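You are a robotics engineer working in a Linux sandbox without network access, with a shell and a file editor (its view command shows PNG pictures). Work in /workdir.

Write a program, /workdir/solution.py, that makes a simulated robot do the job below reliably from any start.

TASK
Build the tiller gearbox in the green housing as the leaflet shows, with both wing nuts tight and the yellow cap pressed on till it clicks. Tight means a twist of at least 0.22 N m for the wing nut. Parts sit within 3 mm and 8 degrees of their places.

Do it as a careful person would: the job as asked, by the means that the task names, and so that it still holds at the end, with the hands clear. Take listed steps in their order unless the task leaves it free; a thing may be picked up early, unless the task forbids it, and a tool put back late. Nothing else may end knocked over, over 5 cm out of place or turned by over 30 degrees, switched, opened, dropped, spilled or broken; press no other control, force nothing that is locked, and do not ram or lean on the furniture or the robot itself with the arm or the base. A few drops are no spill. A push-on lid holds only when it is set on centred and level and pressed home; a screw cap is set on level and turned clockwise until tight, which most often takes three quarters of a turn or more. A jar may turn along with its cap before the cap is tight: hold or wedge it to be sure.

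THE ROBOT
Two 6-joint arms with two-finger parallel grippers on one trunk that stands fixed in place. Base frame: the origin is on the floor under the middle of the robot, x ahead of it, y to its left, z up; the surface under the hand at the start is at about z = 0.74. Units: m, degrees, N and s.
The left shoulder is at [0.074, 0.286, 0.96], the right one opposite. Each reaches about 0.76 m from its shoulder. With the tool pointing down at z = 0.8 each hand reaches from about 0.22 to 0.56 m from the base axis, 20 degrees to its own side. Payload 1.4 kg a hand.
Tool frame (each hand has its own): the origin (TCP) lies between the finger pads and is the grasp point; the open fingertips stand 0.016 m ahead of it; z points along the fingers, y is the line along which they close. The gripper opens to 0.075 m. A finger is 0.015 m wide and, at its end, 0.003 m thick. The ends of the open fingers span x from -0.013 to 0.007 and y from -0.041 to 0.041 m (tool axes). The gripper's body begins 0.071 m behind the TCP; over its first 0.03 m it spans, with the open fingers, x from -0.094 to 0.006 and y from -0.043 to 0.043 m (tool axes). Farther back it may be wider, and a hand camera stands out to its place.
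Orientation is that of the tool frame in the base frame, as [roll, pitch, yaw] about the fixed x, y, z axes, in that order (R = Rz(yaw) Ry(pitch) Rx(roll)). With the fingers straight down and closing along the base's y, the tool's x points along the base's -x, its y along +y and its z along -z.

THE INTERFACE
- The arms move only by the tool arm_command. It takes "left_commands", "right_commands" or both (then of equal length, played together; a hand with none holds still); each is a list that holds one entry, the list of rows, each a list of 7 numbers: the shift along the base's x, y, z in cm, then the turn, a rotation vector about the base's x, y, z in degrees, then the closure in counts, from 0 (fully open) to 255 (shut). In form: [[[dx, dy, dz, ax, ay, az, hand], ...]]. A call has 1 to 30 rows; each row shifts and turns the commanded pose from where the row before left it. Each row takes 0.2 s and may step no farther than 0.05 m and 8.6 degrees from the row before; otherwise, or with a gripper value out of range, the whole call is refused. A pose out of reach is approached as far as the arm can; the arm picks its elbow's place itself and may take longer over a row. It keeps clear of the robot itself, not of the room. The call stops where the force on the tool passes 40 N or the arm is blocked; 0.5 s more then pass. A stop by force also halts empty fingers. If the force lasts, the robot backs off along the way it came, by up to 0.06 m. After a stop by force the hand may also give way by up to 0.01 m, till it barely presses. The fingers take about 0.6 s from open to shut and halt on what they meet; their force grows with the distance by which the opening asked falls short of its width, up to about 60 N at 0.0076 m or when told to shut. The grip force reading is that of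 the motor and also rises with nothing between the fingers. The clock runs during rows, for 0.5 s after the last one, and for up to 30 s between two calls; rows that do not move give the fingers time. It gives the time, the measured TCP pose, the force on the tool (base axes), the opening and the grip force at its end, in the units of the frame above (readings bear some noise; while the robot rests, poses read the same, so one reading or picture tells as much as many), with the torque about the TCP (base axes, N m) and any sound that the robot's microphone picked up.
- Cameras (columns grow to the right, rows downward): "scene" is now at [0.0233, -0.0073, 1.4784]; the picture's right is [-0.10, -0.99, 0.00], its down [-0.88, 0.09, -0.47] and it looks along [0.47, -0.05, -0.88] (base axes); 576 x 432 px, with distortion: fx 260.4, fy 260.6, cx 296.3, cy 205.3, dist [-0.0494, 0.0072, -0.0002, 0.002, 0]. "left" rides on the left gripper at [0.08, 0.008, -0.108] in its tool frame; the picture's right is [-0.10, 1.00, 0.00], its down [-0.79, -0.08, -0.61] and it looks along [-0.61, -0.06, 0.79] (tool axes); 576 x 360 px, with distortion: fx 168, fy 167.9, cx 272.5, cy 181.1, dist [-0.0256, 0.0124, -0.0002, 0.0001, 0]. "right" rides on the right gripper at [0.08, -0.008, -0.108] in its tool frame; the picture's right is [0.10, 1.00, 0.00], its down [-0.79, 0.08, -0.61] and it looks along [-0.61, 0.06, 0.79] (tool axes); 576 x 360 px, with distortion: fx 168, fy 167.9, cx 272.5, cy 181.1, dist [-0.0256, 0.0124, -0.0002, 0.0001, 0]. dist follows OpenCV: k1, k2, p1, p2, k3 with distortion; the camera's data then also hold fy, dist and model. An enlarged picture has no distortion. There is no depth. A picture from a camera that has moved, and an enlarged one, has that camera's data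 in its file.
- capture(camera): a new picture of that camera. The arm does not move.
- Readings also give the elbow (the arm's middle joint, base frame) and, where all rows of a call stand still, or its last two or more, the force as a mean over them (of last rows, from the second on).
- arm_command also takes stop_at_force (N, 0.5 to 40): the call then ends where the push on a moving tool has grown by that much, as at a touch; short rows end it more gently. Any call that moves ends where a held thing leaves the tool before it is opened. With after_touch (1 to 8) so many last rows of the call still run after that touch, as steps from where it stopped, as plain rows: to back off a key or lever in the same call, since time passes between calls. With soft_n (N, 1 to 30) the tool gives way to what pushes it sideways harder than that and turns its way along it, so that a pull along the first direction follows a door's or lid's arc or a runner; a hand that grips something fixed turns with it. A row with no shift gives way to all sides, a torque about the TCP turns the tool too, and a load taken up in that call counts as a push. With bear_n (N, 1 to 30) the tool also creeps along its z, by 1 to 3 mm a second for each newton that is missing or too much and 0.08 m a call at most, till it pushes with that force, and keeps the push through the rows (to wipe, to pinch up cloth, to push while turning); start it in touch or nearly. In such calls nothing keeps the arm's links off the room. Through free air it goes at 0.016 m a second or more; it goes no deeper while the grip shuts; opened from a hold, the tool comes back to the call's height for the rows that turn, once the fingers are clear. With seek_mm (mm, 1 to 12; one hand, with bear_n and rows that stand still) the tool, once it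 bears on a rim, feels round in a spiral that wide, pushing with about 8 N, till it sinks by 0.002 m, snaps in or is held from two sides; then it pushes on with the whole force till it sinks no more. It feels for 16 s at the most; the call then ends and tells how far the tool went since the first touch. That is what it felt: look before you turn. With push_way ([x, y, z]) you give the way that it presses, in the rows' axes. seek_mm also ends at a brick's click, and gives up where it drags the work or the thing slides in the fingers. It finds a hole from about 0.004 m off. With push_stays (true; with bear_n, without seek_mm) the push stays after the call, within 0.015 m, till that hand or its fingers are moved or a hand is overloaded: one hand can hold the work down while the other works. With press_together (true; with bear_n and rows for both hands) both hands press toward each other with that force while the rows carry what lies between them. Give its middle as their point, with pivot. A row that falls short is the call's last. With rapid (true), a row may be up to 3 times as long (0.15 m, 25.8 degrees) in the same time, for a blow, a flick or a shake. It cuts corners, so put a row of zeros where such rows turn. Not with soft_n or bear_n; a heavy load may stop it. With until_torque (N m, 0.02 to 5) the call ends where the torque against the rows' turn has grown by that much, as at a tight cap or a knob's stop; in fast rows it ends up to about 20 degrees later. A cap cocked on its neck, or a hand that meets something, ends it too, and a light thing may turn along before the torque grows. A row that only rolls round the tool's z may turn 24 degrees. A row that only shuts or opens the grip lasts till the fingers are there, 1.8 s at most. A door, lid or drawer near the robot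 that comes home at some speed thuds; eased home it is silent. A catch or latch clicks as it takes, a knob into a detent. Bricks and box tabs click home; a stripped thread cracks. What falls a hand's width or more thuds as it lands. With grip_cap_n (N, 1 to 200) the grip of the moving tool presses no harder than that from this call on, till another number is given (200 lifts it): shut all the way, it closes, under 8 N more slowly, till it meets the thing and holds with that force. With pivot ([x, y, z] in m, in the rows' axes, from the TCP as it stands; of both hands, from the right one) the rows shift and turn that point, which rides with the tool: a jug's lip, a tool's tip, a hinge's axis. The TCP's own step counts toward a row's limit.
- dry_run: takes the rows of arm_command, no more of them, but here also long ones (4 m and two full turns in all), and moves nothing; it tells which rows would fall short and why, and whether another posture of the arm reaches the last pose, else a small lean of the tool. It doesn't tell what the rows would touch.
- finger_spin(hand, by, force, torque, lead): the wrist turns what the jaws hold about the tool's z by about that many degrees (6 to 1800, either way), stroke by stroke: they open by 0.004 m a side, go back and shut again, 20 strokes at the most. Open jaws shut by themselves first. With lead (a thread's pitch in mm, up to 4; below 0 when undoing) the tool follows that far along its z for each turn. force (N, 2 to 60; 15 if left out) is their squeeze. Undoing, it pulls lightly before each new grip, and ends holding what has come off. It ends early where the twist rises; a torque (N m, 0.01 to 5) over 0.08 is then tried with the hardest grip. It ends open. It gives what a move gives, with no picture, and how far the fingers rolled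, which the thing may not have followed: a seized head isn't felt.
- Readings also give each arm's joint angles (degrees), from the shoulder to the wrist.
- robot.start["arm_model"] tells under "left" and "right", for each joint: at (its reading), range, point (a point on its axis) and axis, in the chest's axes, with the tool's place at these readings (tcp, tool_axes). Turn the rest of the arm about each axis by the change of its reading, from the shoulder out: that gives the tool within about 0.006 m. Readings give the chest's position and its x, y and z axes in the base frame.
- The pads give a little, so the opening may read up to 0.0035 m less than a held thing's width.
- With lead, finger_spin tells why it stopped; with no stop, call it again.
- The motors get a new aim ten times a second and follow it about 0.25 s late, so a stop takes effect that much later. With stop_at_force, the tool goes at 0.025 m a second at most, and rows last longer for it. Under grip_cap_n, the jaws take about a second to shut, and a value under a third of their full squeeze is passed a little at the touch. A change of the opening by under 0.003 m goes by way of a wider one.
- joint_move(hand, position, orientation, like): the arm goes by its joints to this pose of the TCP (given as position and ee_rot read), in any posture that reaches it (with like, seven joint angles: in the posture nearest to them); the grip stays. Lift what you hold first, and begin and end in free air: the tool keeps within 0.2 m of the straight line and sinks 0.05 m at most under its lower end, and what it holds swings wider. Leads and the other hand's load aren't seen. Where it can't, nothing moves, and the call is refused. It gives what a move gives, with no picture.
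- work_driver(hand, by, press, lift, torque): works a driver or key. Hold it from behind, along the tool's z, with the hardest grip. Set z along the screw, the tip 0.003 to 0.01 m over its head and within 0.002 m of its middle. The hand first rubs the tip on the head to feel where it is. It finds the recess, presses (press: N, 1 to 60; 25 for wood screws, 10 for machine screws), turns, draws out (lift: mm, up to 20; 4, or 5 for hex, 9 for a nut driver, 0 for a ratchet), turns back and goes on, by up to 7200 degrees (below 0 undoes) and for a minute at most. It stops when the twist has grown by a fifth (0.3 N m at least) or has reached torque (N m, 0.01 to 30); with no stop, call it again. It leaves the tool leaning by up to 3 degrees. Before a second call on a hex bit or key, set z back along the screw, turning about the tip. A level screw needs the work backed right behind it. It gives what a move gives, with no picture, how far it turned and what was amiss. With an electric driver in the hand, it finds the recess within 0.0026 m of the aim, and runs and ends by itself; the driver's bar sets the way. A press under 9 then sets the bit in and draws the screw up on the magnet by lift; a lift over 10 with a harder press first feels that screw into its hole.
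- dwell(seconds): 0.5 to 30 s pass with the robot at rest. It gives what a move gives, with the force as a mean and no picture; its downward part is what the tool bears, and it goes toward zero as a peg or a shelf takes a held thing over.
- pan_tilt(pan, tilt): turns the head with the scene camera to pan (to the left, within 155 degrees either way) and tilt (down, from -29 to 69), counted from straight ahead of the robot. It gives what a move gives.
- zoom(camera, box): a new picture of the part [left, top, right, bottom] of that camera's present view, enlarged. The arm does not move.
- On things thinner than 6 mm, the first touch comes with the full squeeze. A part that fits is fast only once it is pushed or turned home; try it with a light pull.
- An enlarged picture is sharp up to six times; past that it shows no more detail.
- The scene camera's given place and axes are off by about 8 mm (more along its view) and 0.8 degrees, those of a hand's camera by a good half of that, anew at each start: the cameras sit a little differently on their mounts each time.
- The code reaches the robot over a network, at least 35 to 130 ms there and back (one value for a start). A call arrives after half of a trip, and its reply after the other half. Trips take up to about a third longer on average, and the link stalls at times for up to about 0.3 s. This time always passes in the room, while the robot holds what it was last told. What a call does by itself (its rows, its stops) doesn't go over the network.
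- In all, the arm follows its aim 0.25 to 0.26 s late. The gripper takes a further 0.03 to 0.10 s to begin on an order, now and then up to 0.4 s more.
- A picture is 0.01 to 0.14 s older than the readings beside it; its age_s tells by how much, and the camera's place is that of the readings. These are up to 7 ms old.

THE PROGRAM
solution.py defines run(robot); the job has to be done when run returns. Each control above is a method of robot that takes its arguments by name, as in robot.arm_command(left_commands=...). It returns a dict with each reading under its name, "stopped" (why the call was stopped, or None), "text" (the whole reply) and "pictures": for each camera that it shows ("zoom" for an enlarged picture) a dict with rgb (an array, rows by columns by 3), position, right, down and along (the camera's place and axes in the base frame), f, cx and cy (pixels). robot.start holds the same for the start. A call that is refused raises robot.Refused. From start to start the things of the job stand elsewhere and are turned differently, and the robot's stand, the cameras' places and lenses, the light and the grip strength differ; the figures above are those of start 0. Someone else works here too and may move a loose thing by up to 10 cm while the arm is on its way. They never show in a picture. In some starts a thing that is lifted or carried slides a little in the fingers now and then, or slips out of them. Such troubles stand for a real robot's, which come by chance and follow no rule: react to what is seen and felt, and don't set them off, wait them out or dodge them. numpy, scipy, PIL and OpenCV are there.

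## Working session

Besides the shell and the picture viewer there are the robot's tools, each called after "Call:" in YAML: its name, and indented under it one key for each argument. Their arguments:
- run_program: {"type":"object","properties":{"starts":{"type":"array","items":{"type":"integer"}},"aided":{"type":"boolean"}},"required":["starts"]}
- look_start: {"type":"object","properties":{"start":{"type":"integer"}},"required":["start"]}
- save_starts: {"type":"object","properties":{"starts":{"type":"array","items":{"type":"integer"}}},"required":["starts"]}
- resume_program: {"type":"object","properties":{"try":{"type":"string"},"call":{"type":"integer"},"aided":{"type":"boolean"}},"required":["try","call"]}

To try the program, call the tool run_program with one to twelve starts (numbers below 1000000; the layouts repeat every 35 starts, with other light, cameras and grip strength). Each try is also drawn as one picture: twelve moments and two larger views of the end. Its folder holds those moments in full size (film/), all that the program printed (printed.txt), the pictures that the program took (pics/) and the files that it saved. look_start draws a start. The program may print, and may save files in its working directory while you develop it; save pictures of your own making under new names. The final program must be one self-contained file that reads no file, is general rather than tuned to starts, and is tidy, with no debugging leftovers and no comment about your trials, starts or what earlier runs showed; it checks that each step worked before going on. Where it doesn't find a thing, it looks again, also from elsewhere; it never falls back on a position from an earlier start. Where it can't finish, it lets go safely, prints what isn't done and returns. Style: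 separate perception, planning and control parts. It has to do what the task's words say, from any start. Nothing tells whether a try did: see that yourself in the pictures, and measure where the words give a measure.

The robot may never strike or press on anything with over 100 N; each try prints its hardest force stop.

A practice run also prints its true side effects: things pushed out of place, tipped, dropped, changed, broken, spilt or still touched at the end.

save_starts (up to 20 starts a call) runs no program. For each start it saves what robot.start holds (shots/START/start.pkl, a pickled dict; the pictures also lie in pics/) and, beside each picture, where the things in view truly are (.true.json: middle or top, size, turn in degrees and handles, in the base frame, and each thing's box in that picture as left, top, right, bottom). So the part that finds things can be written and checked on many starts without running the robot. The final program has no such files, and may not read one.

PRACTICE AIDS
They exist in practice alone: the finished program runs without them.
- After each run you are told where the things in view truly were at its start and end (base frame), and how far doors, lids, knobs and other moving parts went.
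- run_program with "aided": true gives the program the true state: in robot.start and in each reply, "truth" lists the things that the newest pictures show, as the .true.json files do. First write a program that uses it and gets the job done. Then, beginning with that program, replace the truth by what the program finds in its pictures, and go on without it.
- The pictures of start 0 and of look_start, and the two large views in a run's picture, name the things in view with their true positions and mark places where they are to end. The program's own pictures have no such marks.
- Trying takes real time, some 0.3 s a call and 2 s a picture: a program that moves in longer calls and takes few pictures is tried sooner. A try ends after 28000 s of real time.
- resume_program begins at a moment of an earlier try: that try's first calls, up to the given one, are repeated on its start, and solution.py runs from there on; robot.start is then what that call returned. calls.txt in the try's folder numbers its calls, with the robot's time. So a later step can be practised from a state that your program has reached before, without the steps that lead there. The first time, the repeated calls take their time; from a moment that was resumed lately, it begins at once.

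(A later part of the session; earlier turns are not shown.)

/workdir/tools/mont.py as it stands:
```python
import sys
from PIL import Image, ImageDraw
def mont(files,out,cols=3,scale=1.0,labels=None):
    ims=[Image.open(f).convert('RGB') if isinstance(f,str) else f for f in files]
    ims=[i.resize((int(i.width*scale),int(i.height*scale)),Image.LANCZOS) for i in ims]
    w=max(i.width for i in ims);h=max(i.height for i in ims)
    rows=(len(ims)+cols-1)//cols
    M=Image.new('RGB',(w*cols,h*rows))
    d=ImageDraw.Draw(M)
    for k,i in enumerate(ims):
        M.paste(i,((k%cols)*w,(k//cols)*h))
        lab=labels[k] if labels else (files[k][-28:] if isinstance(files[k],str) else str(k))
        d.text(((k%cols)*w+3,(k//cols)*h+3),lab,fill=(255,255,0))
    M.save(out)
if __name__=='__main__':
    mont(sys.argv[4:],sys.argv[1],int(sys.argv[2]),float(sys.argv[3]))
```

View /workdir/view/a.png

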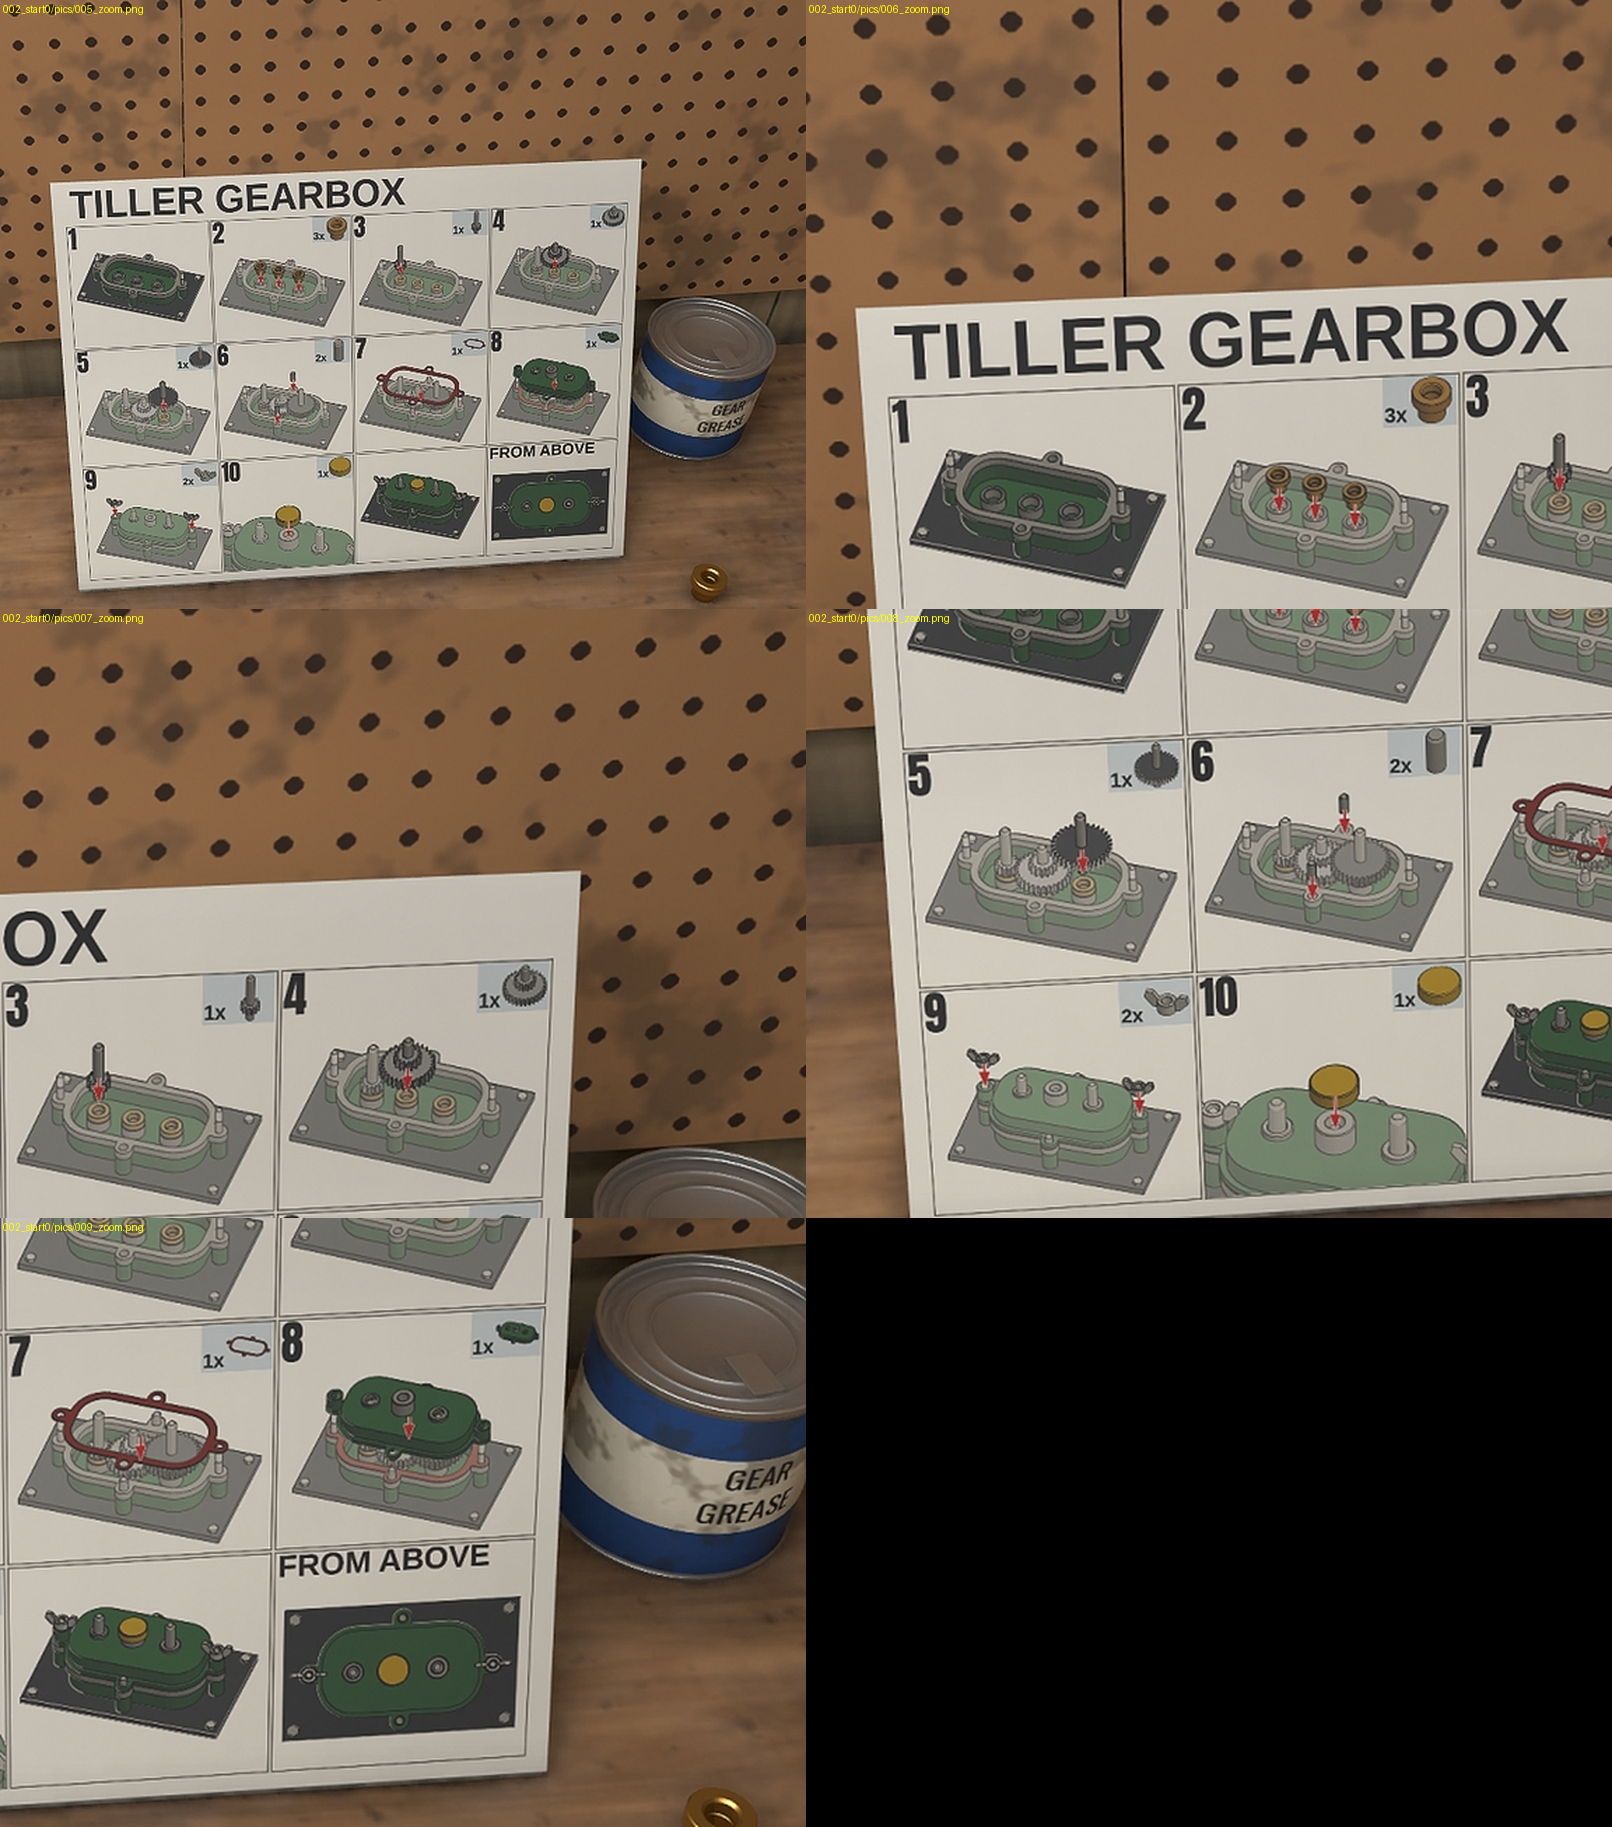

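View /workdir/view/b.png

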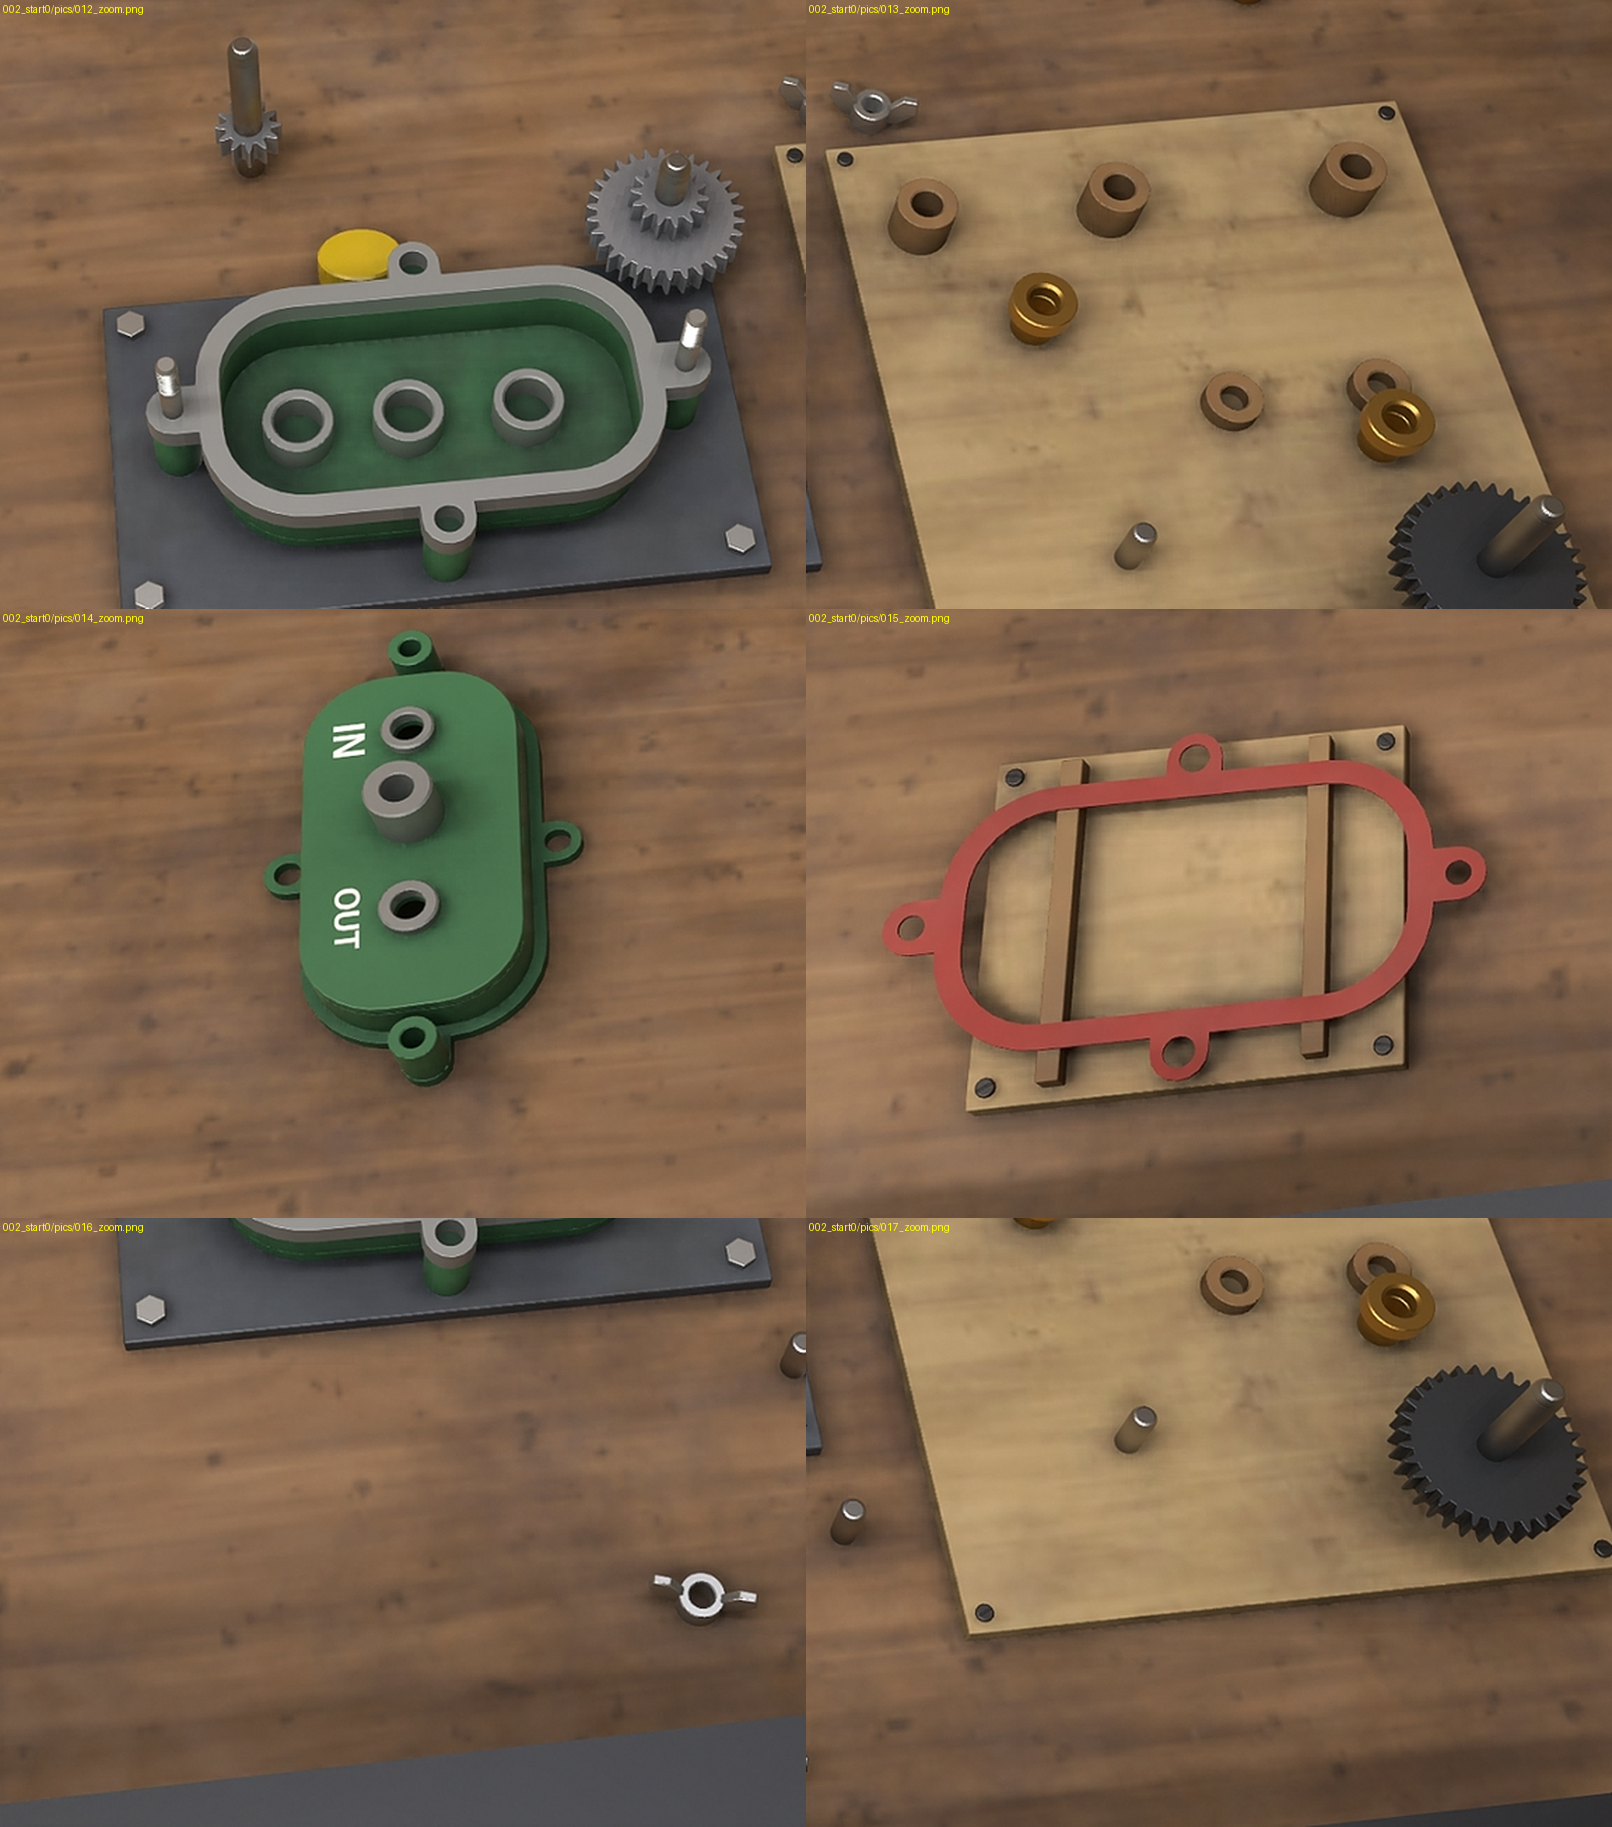

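```bash
cd /workdir; cat > tools/stats.py <<'E'
import json,glob,pickle,numpy as np
import collections
allp=collections.defaultdict(list)
for s in range(20):
    T={}
    for c in ('scene','left','right'):
        for t in json.load(open(f'shots/{s}/pics/000_{c}.true.json'))['things']:
            T[(t['name'],tuple(t['centre']))]=t
    d=pickle.load(open(f'shots/{s}/start.pkl','rb'))
    print(s,len(T),d['left_position'],d['right_position'],d['head pan, tilt'],d['pictures']['scene']['position'],d['pictures']['scene']['f'],d['pictures']['left']['f'],d['pictures']['right']['f'],d['chest position'],d['pictures']['scene']['rgb'].shape,d['pictures']['left']['rgb'].shape)
    for (n,c),t in T.items(): allp[n].append((s,c,t['yaw'],t['tilt'],t['foot_top_z'],t['size']))
for n,l in allp.items():
    a=np.array([x[1] for x in l])
    print(n,len(l),a.min(0),a.max(0),'tilted:',[(x[0],x[3],x[4]) for x in l if x[3]>0], set(tuple(x[5]) for x in l))
for n in ('red housing gasket','gear cover'):
    print(n,[(x[0],x[1],x[2]) for x in allp[n]])
E
python3 tools/stats.py; python3 -c "import matplotlib; print(matplotlib.__version__)"; pip list 2>/dev/null; which gcc g++ cc
```

```text
0 13 [0.2681, 0.0576, 0.9891] [0.2298, -0.4979, 0.9882] [-6.1, 61.7] [ 0.0233 -0.0073  1.4784] 260.4 168.0 168.0 [-0.0001, 0.0001, 0.96] (432, 576, 3) (360, 576, 3)
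1 13 [0.265, 0.0633, 0.9892] [0.2992, -0.1486, 0.9886] [7.7, 60.8] [0.0241 0.0095 1.4794] 312.6 168.0 168.0 [0.0, 0.0001, 0.9599] (432, 576, 3) (360, 576, 3)
2 12 [0.2585, 0.0853, 0.9892] [0.2378, -0.4899, 1.0126] [-7.6, 62.2] [ 0.0224 -0.0091  1.4777] 256.5 168.0 168.0 [-0.0001, -0.0, 0.9599] (432, 576, 3) (360, 576, 3)
3 14 [0.315, 0.1093, 0.9892] [0.3266, -0.2222, 0.9888] [7.7, 62.7] [0.0217 0.0092 1.4773] 265.1 168.0 168.0 [-0.0001, -0.0001, 0.9602] (432, 576, 3) (360, 576, 3)
4 12 [0.2724, 0.0018, 0.9898] [0.3097, -0.2455, 0.9887] [-7.1, 64.6] [ 0.0206 -0.0082  1.4722] 270.6 168.0 168.0 [0.0001, -0.0001, 0.9599] (432, 576, 3) (360, 576, 3)
5 13 [0.2575, 0.0964, 1.0215] [0.2898, -0.1673, 1.0126] [-4.5, 64.2] [ 0.02   -0.0052  1.4754] 311.8 168.0 168.0 [-0.0, 0.0001, 0.96] (432, 576, 3) (360, 576, 3)
6 13 [0.2725, 0.0341, 0.9889] [0.1908, -0.5237, 0.9883] [-1.1, 61.3] [ 2.4200e-02 -1.3000e-03  1.4789e+00] 304.7 168.0 168.0 [-0.0, -0.0001, 0.96] (432, 576, 3) (360, 576, 3)
7 13 [0.2631, 0.063, 0.9892] [0.2839, -0.1749, 1.0287] [0.5, 64.2] [2.0200e-02 5.0000e-04 1.4754e+00] 261.5 168.0 168.0 [-0.0001, 0.0001, 0.9601] (432, 576, 3) (360, 576, 3)
8 12 [0.2695, 0.0512, 0.9889] [0.3399, -0.2489, 0.9887] [-1.9, 61.2] [ 0.0243 -0.0023  1.4789] 263.6 168.0 168.0 [0.0002, 0.0001, 0.9599] (432, 576, 3) (360, 576, 3)
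9 13 [0.3094, 0.1129, 0.99] [0.2908, -0.1646, 0.9888] [-2.0, 60.7] [ 0.0249 -0.0025  1.4797] 296.4 168.0 168.0 [0.0, 0.0, 0.96] (432, 576, 3) (360, 576, 3)
10 13 [0.268, 0.0489, 0.9893] [0.2391, -0.4896, 0.9895] [8.2, 68.8] [0.0131 0.0085 1.4704] 253.1 168.0 168.0 [0.0, -0.0, 0.96] (432, 576, 3) (360, 576, 3)
11 13 [0.2692, 0.0537, 0.989] [0.3111, -0.2427, 0.9889] [2.4, 56.6] [0.0301 0.0032 1.4848] 280.9 168.0 168.0 [0.0, -0.0, 0.9601] (432, 576, 3) (360, 576, 3)
12 14 [0.2724, -0.0054, 0.9902] [0.2842, -0.3234, 0.9884] [-15.8, 65.3] [ 0.0163 -0.0177  1.4743] 267.5 168.0 168.0 [0.0, 0.0001, 0.9599] (432, 576, 3) (360, 576, 3)
13 13 [0.294, 0.1583, 1.0091] [0.2808, -0.4374, 0.9859] [4.9, 59.6] [0.0261 0.0062 1.4811] 285.1 168.0 168.0 [-0.0001, -0.0, 0.9601] (432, 576, 3) (360, 576, 3)
14 13 [0.274, 0.0194, 0.9895] [0.331, -0.3454, 0.9886] [-5.6, 60.1] [ 0.0254 -0.007   1.4803] 250.0 168.0 168.0 [-0.0001, -0.0002, 0.9599] (432, 576, 3) (360, 576, 3)
15 13 [0.3002, 0.1472, 0.9889] [0.282, -0.4357, 0.9861] [12.9, 60.3] [0.0237 0.0159 1.4801] 262.0 168.0 168.0 [0.0001, -0.0002, 0.96] (432, 576, 3) (360, 576, 3)
16 13 [0.274, 0.0086, 0.9896] [0.3447, -0.2621, 0.9887] [-10.9, 62.1] [ 0.0219 -0.013   1.4779] 317.9 168.0 168.0 [0.0, -0.0001, 0.96] (432, 576, 3) (360, 576, 3)
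17 13 [0.2717, 0.0389, 0.9891] [0.229, -0.4978, 0.9872] [-14.4, 63.8] [ 0.0187 -0.0165  1.4759] 249.3 168.0 168.0 [-0.0001, 0.0001, 0.9602] (432, 576, 3) (360, 576, 3)
18 13 [0.306, 0.302, 0.9868] [0.2677, -0.3878, 0.9884] [-8.9, 57.4] [ 0.0283 -0.0117  1.4839] 318.1 168.0 168.0 [0.0002, 0.0001, 0.9599] (432, 576, 3) (360, 576, 3)
19 14 [0.3027, 0.1406, 0.9892] [0.2977, -0.1518, 0.989] [5.2, 65.3] [0.0184 0.0058 1.4741] 322.9 168.0 168.0 [-0.0002, -0.0001, 0.9601] (432, 576, 3) (360, 576, 3)
flanged bush 60 [ 0.186 -0.534  0.751] [0.712 0.125 0.76 ] tilted: [(2, 180, [0.74, 0.761]), (5, 180, [0.74, 0.761]), (17, 180, [0.74, 0.762]), (18, 180, [0.74, 0.761])] {(0.026, 0.025, 0.022)}
input pinion 20 [ 0.237 -0.458  0.78 ] [0.659 0.153 0.789] tilted: [] {(0.027, 0.027, 0.081)}
double gear 20 [ 0.246 -0.532  0.769] [0.649 0.079 0.781] tilted: [(11, 53, [0.719, 0.826]), (15, 36, [0.718, 0.82])] {(0.063, 0.063, 0.065)}
output gear 20 [ 0.305 -0.509  0.775] [ 0.678 -0.088  0.793] tilted: [(2, 60, [0.721, 0.828]), (6, 1, [0.747, 0.838])] {(0.067, 0.067, 0.089)}
dowel pin 37 [ 0.207 -0.57   0.745] [0.649 0.129 0.761] tilted: [(4, 90, [0.738, 0.752]), (18, 90, [0.739, 0.751])] {(0.01, 0.01, 0.024)}
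red housing gasket 20 [0.25  0.18  0.758] [0.4   0.38  0.758] tilted: [] {(0.209, 0.127, 0.001)}
gear cover 20 [0.443 0.15  0.761] [0.627 0.417 0.761] tilted: [] {(0.211, 0.127, 0.043)}
wing nut 40 [ 0.173 -0.332  0.749] [0.619 0.252 0.749] tilted: [] {(0.038, 0.016, 0.019)}
yellow blanking cap 20 [ 0.259 -0.427  0.745] [0.646 0.156 0.754] tilted: [(0, 20, [0.738, 0.763]), (1, 1, [0.74, 0.751]), (4, 29, [0.739, 0.767]), (10, 22, [0.737, 0.766]), (11, 23, [0.737, 0.766]), (18, 19, [0.738, 0.764])] {(0.034, 0.034, 0.011)}
gearbox leaflet 3 [ 0.673 -0.054  0.873] [0.733 0.053 0.873] tilted: [] {(0.42, 0.193, 0.265)}
red housing gasket [(0, (0.3, 0.23, 0.758), -90.0), (1, (0.35, 0.38, 0.758), -90.0), (2, (0.3, 0.28, 0.758), -90.0), (3, (0.3, 0.33, 0.758), -90.0), (4, (0.25, 0.23, 0.758), -90.0), (5, (0.25, 0.33, 0.758), -90.0), (6, (0.3, 0.23, 0.758), -90.0), (7, (0.25, 0.28, 0.758), -90.0), (8, (0.299, 0.333, 0.758), -91.0), (9, (0.299, 0.282, 0.758), -91.0), (10, (0.35, 0.23, 0.758), -90.0), (11, (0.35, 0.33, 0.758), -90.0), (12, (0.25, 0.23, 0.758), -90.0), (13, (0.4, 0.38, 0.758), -90.0), (14, (0.35, 0.18, 0.758), -90.0), (15, (0.3, 0.38, 0.758), -90.0), (16, (0.3, 0.23, 0.758), -90.0), (17, (0.3, 0.18, 0.758), -90.0), (18, (0.3, 0.18, 0.758), -90.0), (19, (0.25, 0.33, 0.758), -90.0)]
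gear cover [(0, (0.541, 0.228, 0.761), -177.0), (1, (0.572, 0.417, 0.761), 99.0), (2, (0.615, 0.347, 0.761), 72.0), (3, (0.493, 0.335, 0.761), -106.0), (4, (0.446, 0.15, 0.761), 167.0), (5, (0.453, 0.306, 0.761), -85.0), (6, (0.551, 0.287, 0.761), 74.0), (7, (0.466, 0.341, 0.761), 17.0), (8, (0.521, 0.355, 0.761), -79.0), (9, (0.528, 0.353, 0.761), 95.0), (10, (0.583, 0.173, 0.761), 86.0), (11, (0.546, 0.315, 0.761), -91.0), (12, (0.505, 0.276, 0.761), 176.0), (13, (0.627, 0.317, 0.761), 97.0), (14, (0.588, 0.213, 0.761), -23.0), (15, (0.526, 0.323, 0.761), 88.0), (16, (0.471, 0.191, 0.761), -95.0), (17, (0.531, 0.222, 0.761), 103.0), (18, (0.458, 0.157, 0.761), 84.0), (19, (0.443, 0.306, 0.761), -63.0)]Traceback (most recent call last):
  File "<string>", line 1, in <module>
    import matplotlib; print(matplotlib.__version__)
    ^^^^^^^^^^^^^^^^^
ModuleNotFoundError: No module named 'matplotlib'
which: no gcc in (/usr/local/sbin:/usr/local/bin:/usr/sbin:/usr/bin:/sbin:/bin)
which: no g++ in (/usr/local/sbin:/usr/local/bin:/usr/sbin:/usr/bin:/sbin:/bin)
which: no cc in (/usr/local/sbin:/usr/local/bin:/usr/sbin:/usr/bin:/sbin:/bin)
```

```bash
cd /workdir
cat > solution.py <<'E'
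import numpy as np, time, pickle, os, sys
def goto(robot,r,tl,tr):
    dl=(np.array(tl)-r['left_position'])*100; dr=(np.array(tr)-r['right_position'])*100
    n=int(max(np.linalg.norm(dl),np.linalg.norm(dr))/3)+1
    return robot.arm_command(left_commands=[[list(dl/n)+[0,0,0,0]]*n],right_commands=[[list(dr/n)+[0,0,0,0]]*n])
def run(robot):
    t0=time.time()
    r=goto(robot,robot.start,[0.12,0.56,1.03],[0.12,-0.58,1.03])
    print(r['stopped'],r['left_position'],r['right_position'],time.time()-t0)
    r=robot.pan_tilt(pan=0,tilt=62)
    r=robot.capture(camera='scene')
    p=r['pictures']['scene']; log=[r]
    def proj(P):
        d=np.array(P)-p['position']; return np.array([d@p['right'],d@p['down']])/(d@p['along'])*p['f']+[p['cx'],p['cy']]
    for x in (0.29,0.58):
        for y in (0.4,0.08,-0.2,-0.48):
            c=proj([x,y,0.76]); h=p['f']*0.215
            t=time.time()
            r=robot.zoom(camera='scene',box=[float(c[0]-h),float(c[1]-h),float(c[0]+h),float(c[1]+h)])
            log.append(r)
    print(r['pictures']['zoom']['rgb'].shape,r['pictures']['zoom']['f'],time.time()-t,time.time()-t0,os.getcwd())
    for r in log:
        for q in r['pictures'].values(): q.pop('rgb')
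    pickle.dump(log,open('log.pkl','wb'))
E
```

```text
(no output)
```

Call:
run_program:
  starts: [2,4,11,15,18,5]
  aided: true

```text
start 2: the program ran to its end; ended at 6 s after 11 calls; force stops 0; side effects: none; picture: runs/003_start2/film.png
truly, at the start (base frame, m): flanged bush middle [0.308, -0.131, 0.751], turned 79.0 degrees; flanged bush middle [0.521, -0.263, 0.76], turned 128.0 degrees; flanged bush middle [0.431, -0.216, 0.76], turned 136.0 degrees; input pinion middle [0.459, -0.272, 0.789], turned 132.0 degrees; double gear middle [0.391, -0.438, 0.772], turned -142.0 degrees; output gear middle [0.507, -0.1, 0.775], turned 167.0 degrees; dowel pin middle [0.376, -0.103, 0.76], turned -29.0 degrees; red housing gasket middle [0.3, 0.28, 0.758], turned -90.0 degrees; gear cover middle [0.615, 0.347, 0.761], turned 72.0 degrees; wing nut middle [0.294, 0.043, 0.749], turned 161.0 degrees; wing nut middle [0.294, -0.026, 0.749], turned 129.0 degrees; yellow blanking cap middle [0.581, -0.178, 0.745], turned 58.0 degrees
truly, at the end (base frame, m): flanged bush middle [0.308, -0.131, 0.751], turned 79.0 degrees; flanged bush middle [0.521, -0.263, 0.76], turned 128.0 degrees; flanged bush middle [0.431, -0.216, 0.76], turned 136.0 degrees; input pinion middle [0.459, -0.272, 0.789], turned 132.0 degrees; double gear middle [0.391, -0.438, 0.772], turned -142.0 degrees; output gear middle [0.507, -0.1, 0.775], turned 167.0 degrees; dowel pin middle [0.376, -0.103, 0.76], turned -29.0 degrees; dowel pin middle [0.658, -0.333, 0.752], turned -91.0 degrees; red housing gasket middle [0.3, 0.28, 0.758], turned -90.0 degrees; gear cover middle [0.615, 0.347, 0.761], turned 72.0 degrees; wing nut middle [0.294, 0.043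, 0.749], turned 161.0 degrees; wing nut middle [0.294, -0.026, 0.749], turned 129.0 degrees; yellow blanking cap middle [0.581, -0.178, 0.745], turned 58.0 degrees
None [0.1189, 0.5609, 1.0301] [0.1213, -0.5783, 1.0292] 1.4993314743041992
(435, 576, 3) 982.1 0.672168493270874 11.851887941360474 /workdir/runs/003_start2

start 4: the program ran to its end; ended at 7 s after 11 calls; force stops 0; side effects: none; picture: runs/003_start4/film.png
truly, at the start (base frame, m): flanged bush middle [0.379, -0.407, 0.76], turned -18.0 degrees; flanged bush middle [0.186, -0.138, 0.751], turned 47.0 degrees; flanged bush middle [0.551, -0.493, 0.751], turned -46.0 degrees; input pinion middle [0.507, -0.076, 0.78], turned -159.0 degrees; double gear middle [0.344, -0.51, 0.772], turned 99.0 degrees; output gear middle [0.499, -0.294, 0.784], turned 91.0 degrees; dowel pin middle [0.317, -0.218, 0.745], turned -176.0 degrees; red housing gasket middle [0.25, 0.23, 0.758], turned -90.0 degrees; gear cover middle [0.446, 0.15, 0.761], turned 167.0 degrees; wing nut middle [0.245, -0.024, 0.749], turned 158.0 degrees; wing nut middle [0.267, -0.148, 0.749], turned 74.0 degrees; yellow blanking cap middle [0.259, -0.226, 0.753], turned -97.0 degrees
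truly, at the end (base frame, m): flanged bush middle [0.379, -0.407, 0.76], turned -18.0 degrees; flanged bush middle [0.186, -0.138, 0.751], turned 47.0 degrees; flanged bush middle [0.551, -0.493, 0.751], turned -46.0 degrees; input pinion middle [0.507, -0.076, 0.78], turned -159.0 degrees; double gear middle [0.344, -0.51, 0.772], turned 99.0 degrees; output gear middle [0.499, -0.294, 0.784], turned 91.0 degrees; dowel pin middle [0.317, -0.218, 0.745], turned -176.0 degrees; red housing gasket middle [0.25, 0.23, 0.758], turned -90.0 degrees; gear cover middle [0.446, 0.15, 0.761], turned 167.0 degrees; wing nut middle [0.245, -0.024, 0.749], turned 158.0 degrees; wing nut middle [0.267, -0.148, 0.749], turned 74.0 degrees; yellow blanking cap middle [0.259, -0.226, 0.753], turned -97.0 degrees
None [0.1177, 0.5618, 1.0278] [0.1179, -0.5805, 1.0313] 1.7282133102416992
(435, 576, 3) 982.3 0.6279597282409668 9.055190563201904 /workdir/runs/003_start4

start 11: the program ran to its end; ended at 6 s after 11 calls; force stops 0; side effects: none; picture: runs/003_start11/film.png
truly, at the start (base frame, m): flanged bush middle [0.402, -0.181, 0.76], turned 39.0 degrees; flanged bush middle [0.499, -0.22, 0.76], turned 6.0 degrees; flanged bush middle [0.643, -0.168, 0.751], turned -121.0 degrees; input pinion middle [0.31, -0.041, 0.78], turned 42.0 degrees; double gear middle [0.595, -0.343, 0.772], turned -76.0 degrees; output gear middle [0.513, -0.11, 0.784], turned -13.0 degrees; dowel pin middle [0.264, -0.203, 0.752], turned -54.0 degrees; dowel pin middle [0.491, -0.323, 0.761], turned 176.0 degrees; red housing gasket middle [0.35, 0.33, 0.758], turned -90.0 degrees; gear cover middle [0.546, 0.315, 0.761], turned -91.0 degrees; wing nut middle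 [0.327, 0.063, 0.749], turned -145.0 degrees; wing nut middle [0.494, 0.177, 0.749], turned 178.0 degrees; yellow blanking cap middle [0.313, -0.337, 0.752], turned 50.0 degrees
truly, at the end (base frame, m): flanged bush middle [0.402, -0.181, 0.76], turned 39.0 degrees; flanged bush middle [0.499, -0.22, 0.76], turned 6.0 degrees; flanged bush middle [0.643, -0.168, 0.751], turned -121.0 degrees; input pinion middle [0.31, -0.041, 0.78], turned 42.0 degrees; double gear middle [0.595, -0.343, 0.772], turned -76.0 degrees; output gear middle [0.513, -0.11, 0.784], turned -13.0 degrees; dowel pin middle [0.264, -0.203, 0.752], turned -54.0 degrees; dowel pin middle [0.491, -0.323, 0.761], turned 176.0 degrees; red housing gasket middle [0.35, 0.33, 0.758], turned -90.0 degrees; gear cover middle [0.546, 0.315, 0.761], turned -91.0 degrees; wing nut middle [0.327, 0.063, 0.749], turned -145.0 degrees; wing nut middle [0.494, 0.177, 0.749], turned 178.0 degrees; yellow blanking cap middle [0.313, -0.337, 0.752], turned 50.0 degrees
None [0.1172, 0.5587, 1.0296] [0.1189, -0.5788, 1.0305] 1.5988292694091797
(435, 576, 3) 983.0 0.6039032936096191 8.541666984558105 /workdir/runs/003_start11

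start 15: the program ran to its end; ended at 7 s after 11 calls; force stops 0; side effects: none; picture: runs/003_start15/film.png
truly, at the start (base frame, m): flanged bush middle [0.258, -0.016, 0.751], turned -171.0 degrees; flanged bush middle [0.523, -0.404, 0.751], turned 148.0 degrees; flanged bush middle [0.579, -0.11, 0.751], turned 44.0 degrees; input pinion middle [0.583, -0.008, 0.78], turned -172.0 degrees; double gear middle [0.347, -0.054, 0.769], turned -50.0 degrees; output gear middle [0.611, -0.256, 0.784], turned 41.0 degrees; dowel pin middle [0.589, 0.129, 0.752], turned 172.0 degrees; dowel pin middle [0.557, -0.049, 0.752], turned -110.0 degrees; red housing gasket middle [0.3, 0.38, 0.758], turned -90.0 degrees; gear cover middle [0.526, 0.323, 0.761], turned 88.0 degrees; wing nut middle [0.422, 0.252, 0.749], turned 106.0 degrees; wing nut middle [0.282, 0.212, 0.749], turned -83.0 degrees; yellow blanking cap middle [0.368, -0.141, 0.754], turned -18.0 degrees
truly, at the end (base frame, m): flanged bush middle [0.258, -0.016, 0.751], turned -171.0 degrees; flanged bush middle [0.523, -0.404, 0.751], turned 148.0 degrees; flanged bush middle [0.579, -0.11, 0.751], turned 44.0 degrees; input pinion middle [0.583, -0.008, 0.78], turned -172.0 degrees; double gear middle [0.347, -0.054, 0.769], turned -50.0 degrees; output gear middle [0.611, -0.256, 0.784], turned 41.0 degrees; dowel pin middle [0.589, 0.129, 0.752], turned 172.0 degrees; red housing gasket middle [0.3, 0.38, 0.758], turned -90.0 degrees; gear cover middle [0.526, 0.323, 0.761], turned 88.0 degrees; wing nut middle [0.422, 0.252, 0.749], turned 106.0 degrees; wing nut middle [0.282, 0.212, 0.749], turned -83.0 degrees; yellow blanking cap middle [0.368, -0.141, 0.754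], turned -18.0 degrees
None [0.1167, 0.5613, 1.0309] [0.1353, -0.5513, 1.0318] 1.4977715015411377
(435, 576, 3) 983.0 0.4898817539215088 7.503813982009888 /workdir/runs/003_start15

start 18: the program ran to its end; ended at 5 s after 11 calls; force stops 0; side effects: none; picture: runs/003_start18/film.png
truly, at the start (base frame, m): flanged bush middle [0.25, -0.151, 0.751], turned 90.0 degrees; flanged bush middle [0.303, -0.054, 0.751], turned 17.0 degrees; flanged bush middle [0.451, -0.453, 0.76], turned -141.0 degrees; input pinion middle [0.659, -0.458, 0.78], turned -92.0 degrees; double gear middle [0.561, -0.127, 0.772], turned -179.0 degrees; output gear middle [0.406, -0.368, 0.793], turned -15.0 degrees; dowel pin middle [0.501, -0.57, 0.752], turned 110.0 degrees; dowel pin middle [0.29, -0.082, 0.745], turned -41.0 degrees; red housing gasket middle [0.3, 0.18, 0.758], turned -90.0 degrees; gear cover middle [0.458, 0.157, 0.761], turned 84.0 degrees; wing nut middle [0.25, -0.004, 0.749], turned 172.0 degrees; wing nut middle [0.228, -0.332, 0.749], turned 3.0 degrees; yellow blanking cap middle [0.341, -0.218, 0.751], turned -46.0 degrees
truly, at the end (base frame, m): flanged bush middle [0.25, -0.151, 0.751], turned 90.0 degrees; flanged bush middle [0.303, -0.054, 0.751], turned 17.0 degrees; flanged bush middle [0.451, -0.453, 0.76], turned -141.0 degrees; input pinion middle [0.659, -0.458, 0.78], turned -92.0 degrees; double gear middle [0.561, -0.127, 0.772], turned -179.0 degrees; output gear middle [0.406, -0.368, 0.793], turned -15.0 degrees; dowel pin middle [0.501, -0.57, 0.752], turned 110.0 degrees; dowel pin middle [0.29, -0.082, 0.745], turned -41.0 degrees; red housing gasket middle [0.3, 0.18, 0.758], turned -90.0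 degrees; gear cover middle [0.458, 0.157, 0.761], turned 84.0 degrees; wing nut middle [0.25, -0.004, 0.749], turned 172.0 degrees; wing nut middle [0.228, -0.332, 0.749], turned 3.0 degrees; yellow blanking cap middle [0.341, -0.218, 0.751], turned -46.0 degrees
None [0.1174, 0.5614, 1.0313] [0.1195, -0.5812, 1.0284] 1.0925734043121338
(435, 576, 3) 982.8 0.7017102241516113 7.924335241317749 /workdir/runs/003_start18

start 5: the program ran to its end; ended at 4 s after 11 calls; force stops 0; side effects: none; picture: runs/003_start5/film.png
truly, at the start (base frame, m): flanged bush middle [0.254, -0.284, 0.76], turned 166.0 degrees; flanged bush middle [0.574, 0.013, 0.751], turned -97.0 degrees; flanged bush middle [0.25, -0.081, 0.751], turned 118.0 degrees; input pinion middle [0.549, 0.073, 0.78], turned 128.0 degrees; double gear middle [0.246, -0.445, 0.772], turned 99.0 degrees; output gear middle [0.429, -0.258, 0.793], turned 68.0 degrees; dowel pin middle [0.48, -0.091, 0.752], turned -177.0 degrees; dowel pin middle [0.327, -0.312, 0.761], turned -56.0 degrees; red housing gasket middle [0.25, 0.33, 0.758], turned -90.0 degrees; gear cover middle [0.453, 0.306, 0.761], turned -85.0 degrees; wing nut middle [0.514, -0.045, 0.749], turned -134.0 degrees; wing nut middle [0.373, -0.122, 0.749], turned -164.0 degrees; yellow blanking cap middle [0.344, -0.209, 0.754], turned -74.0 degrees
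truly, at the end (base frame, m): flanged bush middle [0.254, -0.284, 0.76], turned 166.0 degrees; flanged bush middle [0.574, 0.013, 0.751], turned -97.0 degrees; flanged bush middle [0.25, -0.081, 0.751], turned 118.0 degrees; input pinion middle [0.549, 0.073, 0.78], turned 128.0 degrees; double gear middle [0.246, -0.445, 0.772], turned 99.0 degrees; output gear middle [0.429, -0.258, 0.793], turned 68.0 degrees; dowel pin middle [0.327, -0.312, 0.761], turned -56.0 degrees; red housing gasket middle [0.25, 0.33, 0.758], turned -90.0 degrees; gear cover middle [0.453, 0.306, 0.761], turned -85.0 degrees; wing nut middle [0.514, -0.045, 0.749], turned -134.0 degrees; wing nut middle [0.373, -0.122, 0.749], turned -164.0 degrees; yellow blanking cap middle [0.344, -0.209, 0.754], turned -74.0 degrees
None [0.2076, 0.2803, 1.0244] [0.2202, -0.3388, 1.0182] 0.841538667678833
(435, 576, 3) 982.3 0.5110397338867188 6.756871700286865 /workdir/runs/003_start5
```

```bash
cd /workdir; ls runs runs/*_start2 runs/*_start2/pics
```

```text
runs:
002_start0
003_start11
003_start15
003_start18
003_start2
003_start4
003_start5

runs/003_start2:
calls.txt
film
film.png
log.pkl
pics
printed.txt
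solution.py

runs/003_start2/pics:
000_left.json
000_left.png
000_right.json
000_right.png
000_scene.json
000_scene.png
004_scene.json
004_scene.png
005_zoom.json
005_zoom.png
006_zoom.json
006_zoom.png
007_zoom.json
007_zoom.png
008_zoom.json
008_zoom.png
009_zoom.json
009_zoom.png
010_zoom.json
010_zoom.png
011_zoom.json
011_zoom.png
012_zoom.json
012_zoom.png
```

```bash
cd /workdir; cat runs/003_start5/calls.txt | head -3;  python3 tools/mont.py view/a.png 3 1 runs/003_start{2,4,11,15,18,5}/pics/004_scene.png; python3 tools/mont.py view/b.png 3 1.1 runs/003_start2/pics/0{06,07,08,10,11,12}_zoom.png
```

```text
1 2.0 s arm_command
2 3.1 s pan_tilt
3 3.1 s captureTraceback (most recent call last):
  File "/workdir/tools/mont.py", line 16, in <module>
    mont(sys.argv[4:],sys.argv[1],int(sys.argv[2]),float(sys.argv[3]))
    ~~~~^^^^^^^^^^^^^^^^^^^^^^^^^^^^^^^^^^^^^^^^^^^^^^^^^^^^^^^^^^^^^^
  File "/workdir/tools/mont.py", line 4, in mont
    ims=[Image.open(f).convert('RGB') if isinstance(f,str) else f for f in files]
         ~~~~~~~~~~^^^
    fp = builtins.open(filename, "rb")
FileNotFoundError: [Errno 2] No such file or directory: 'runs/003_start18/pics/004_scene.png'
```

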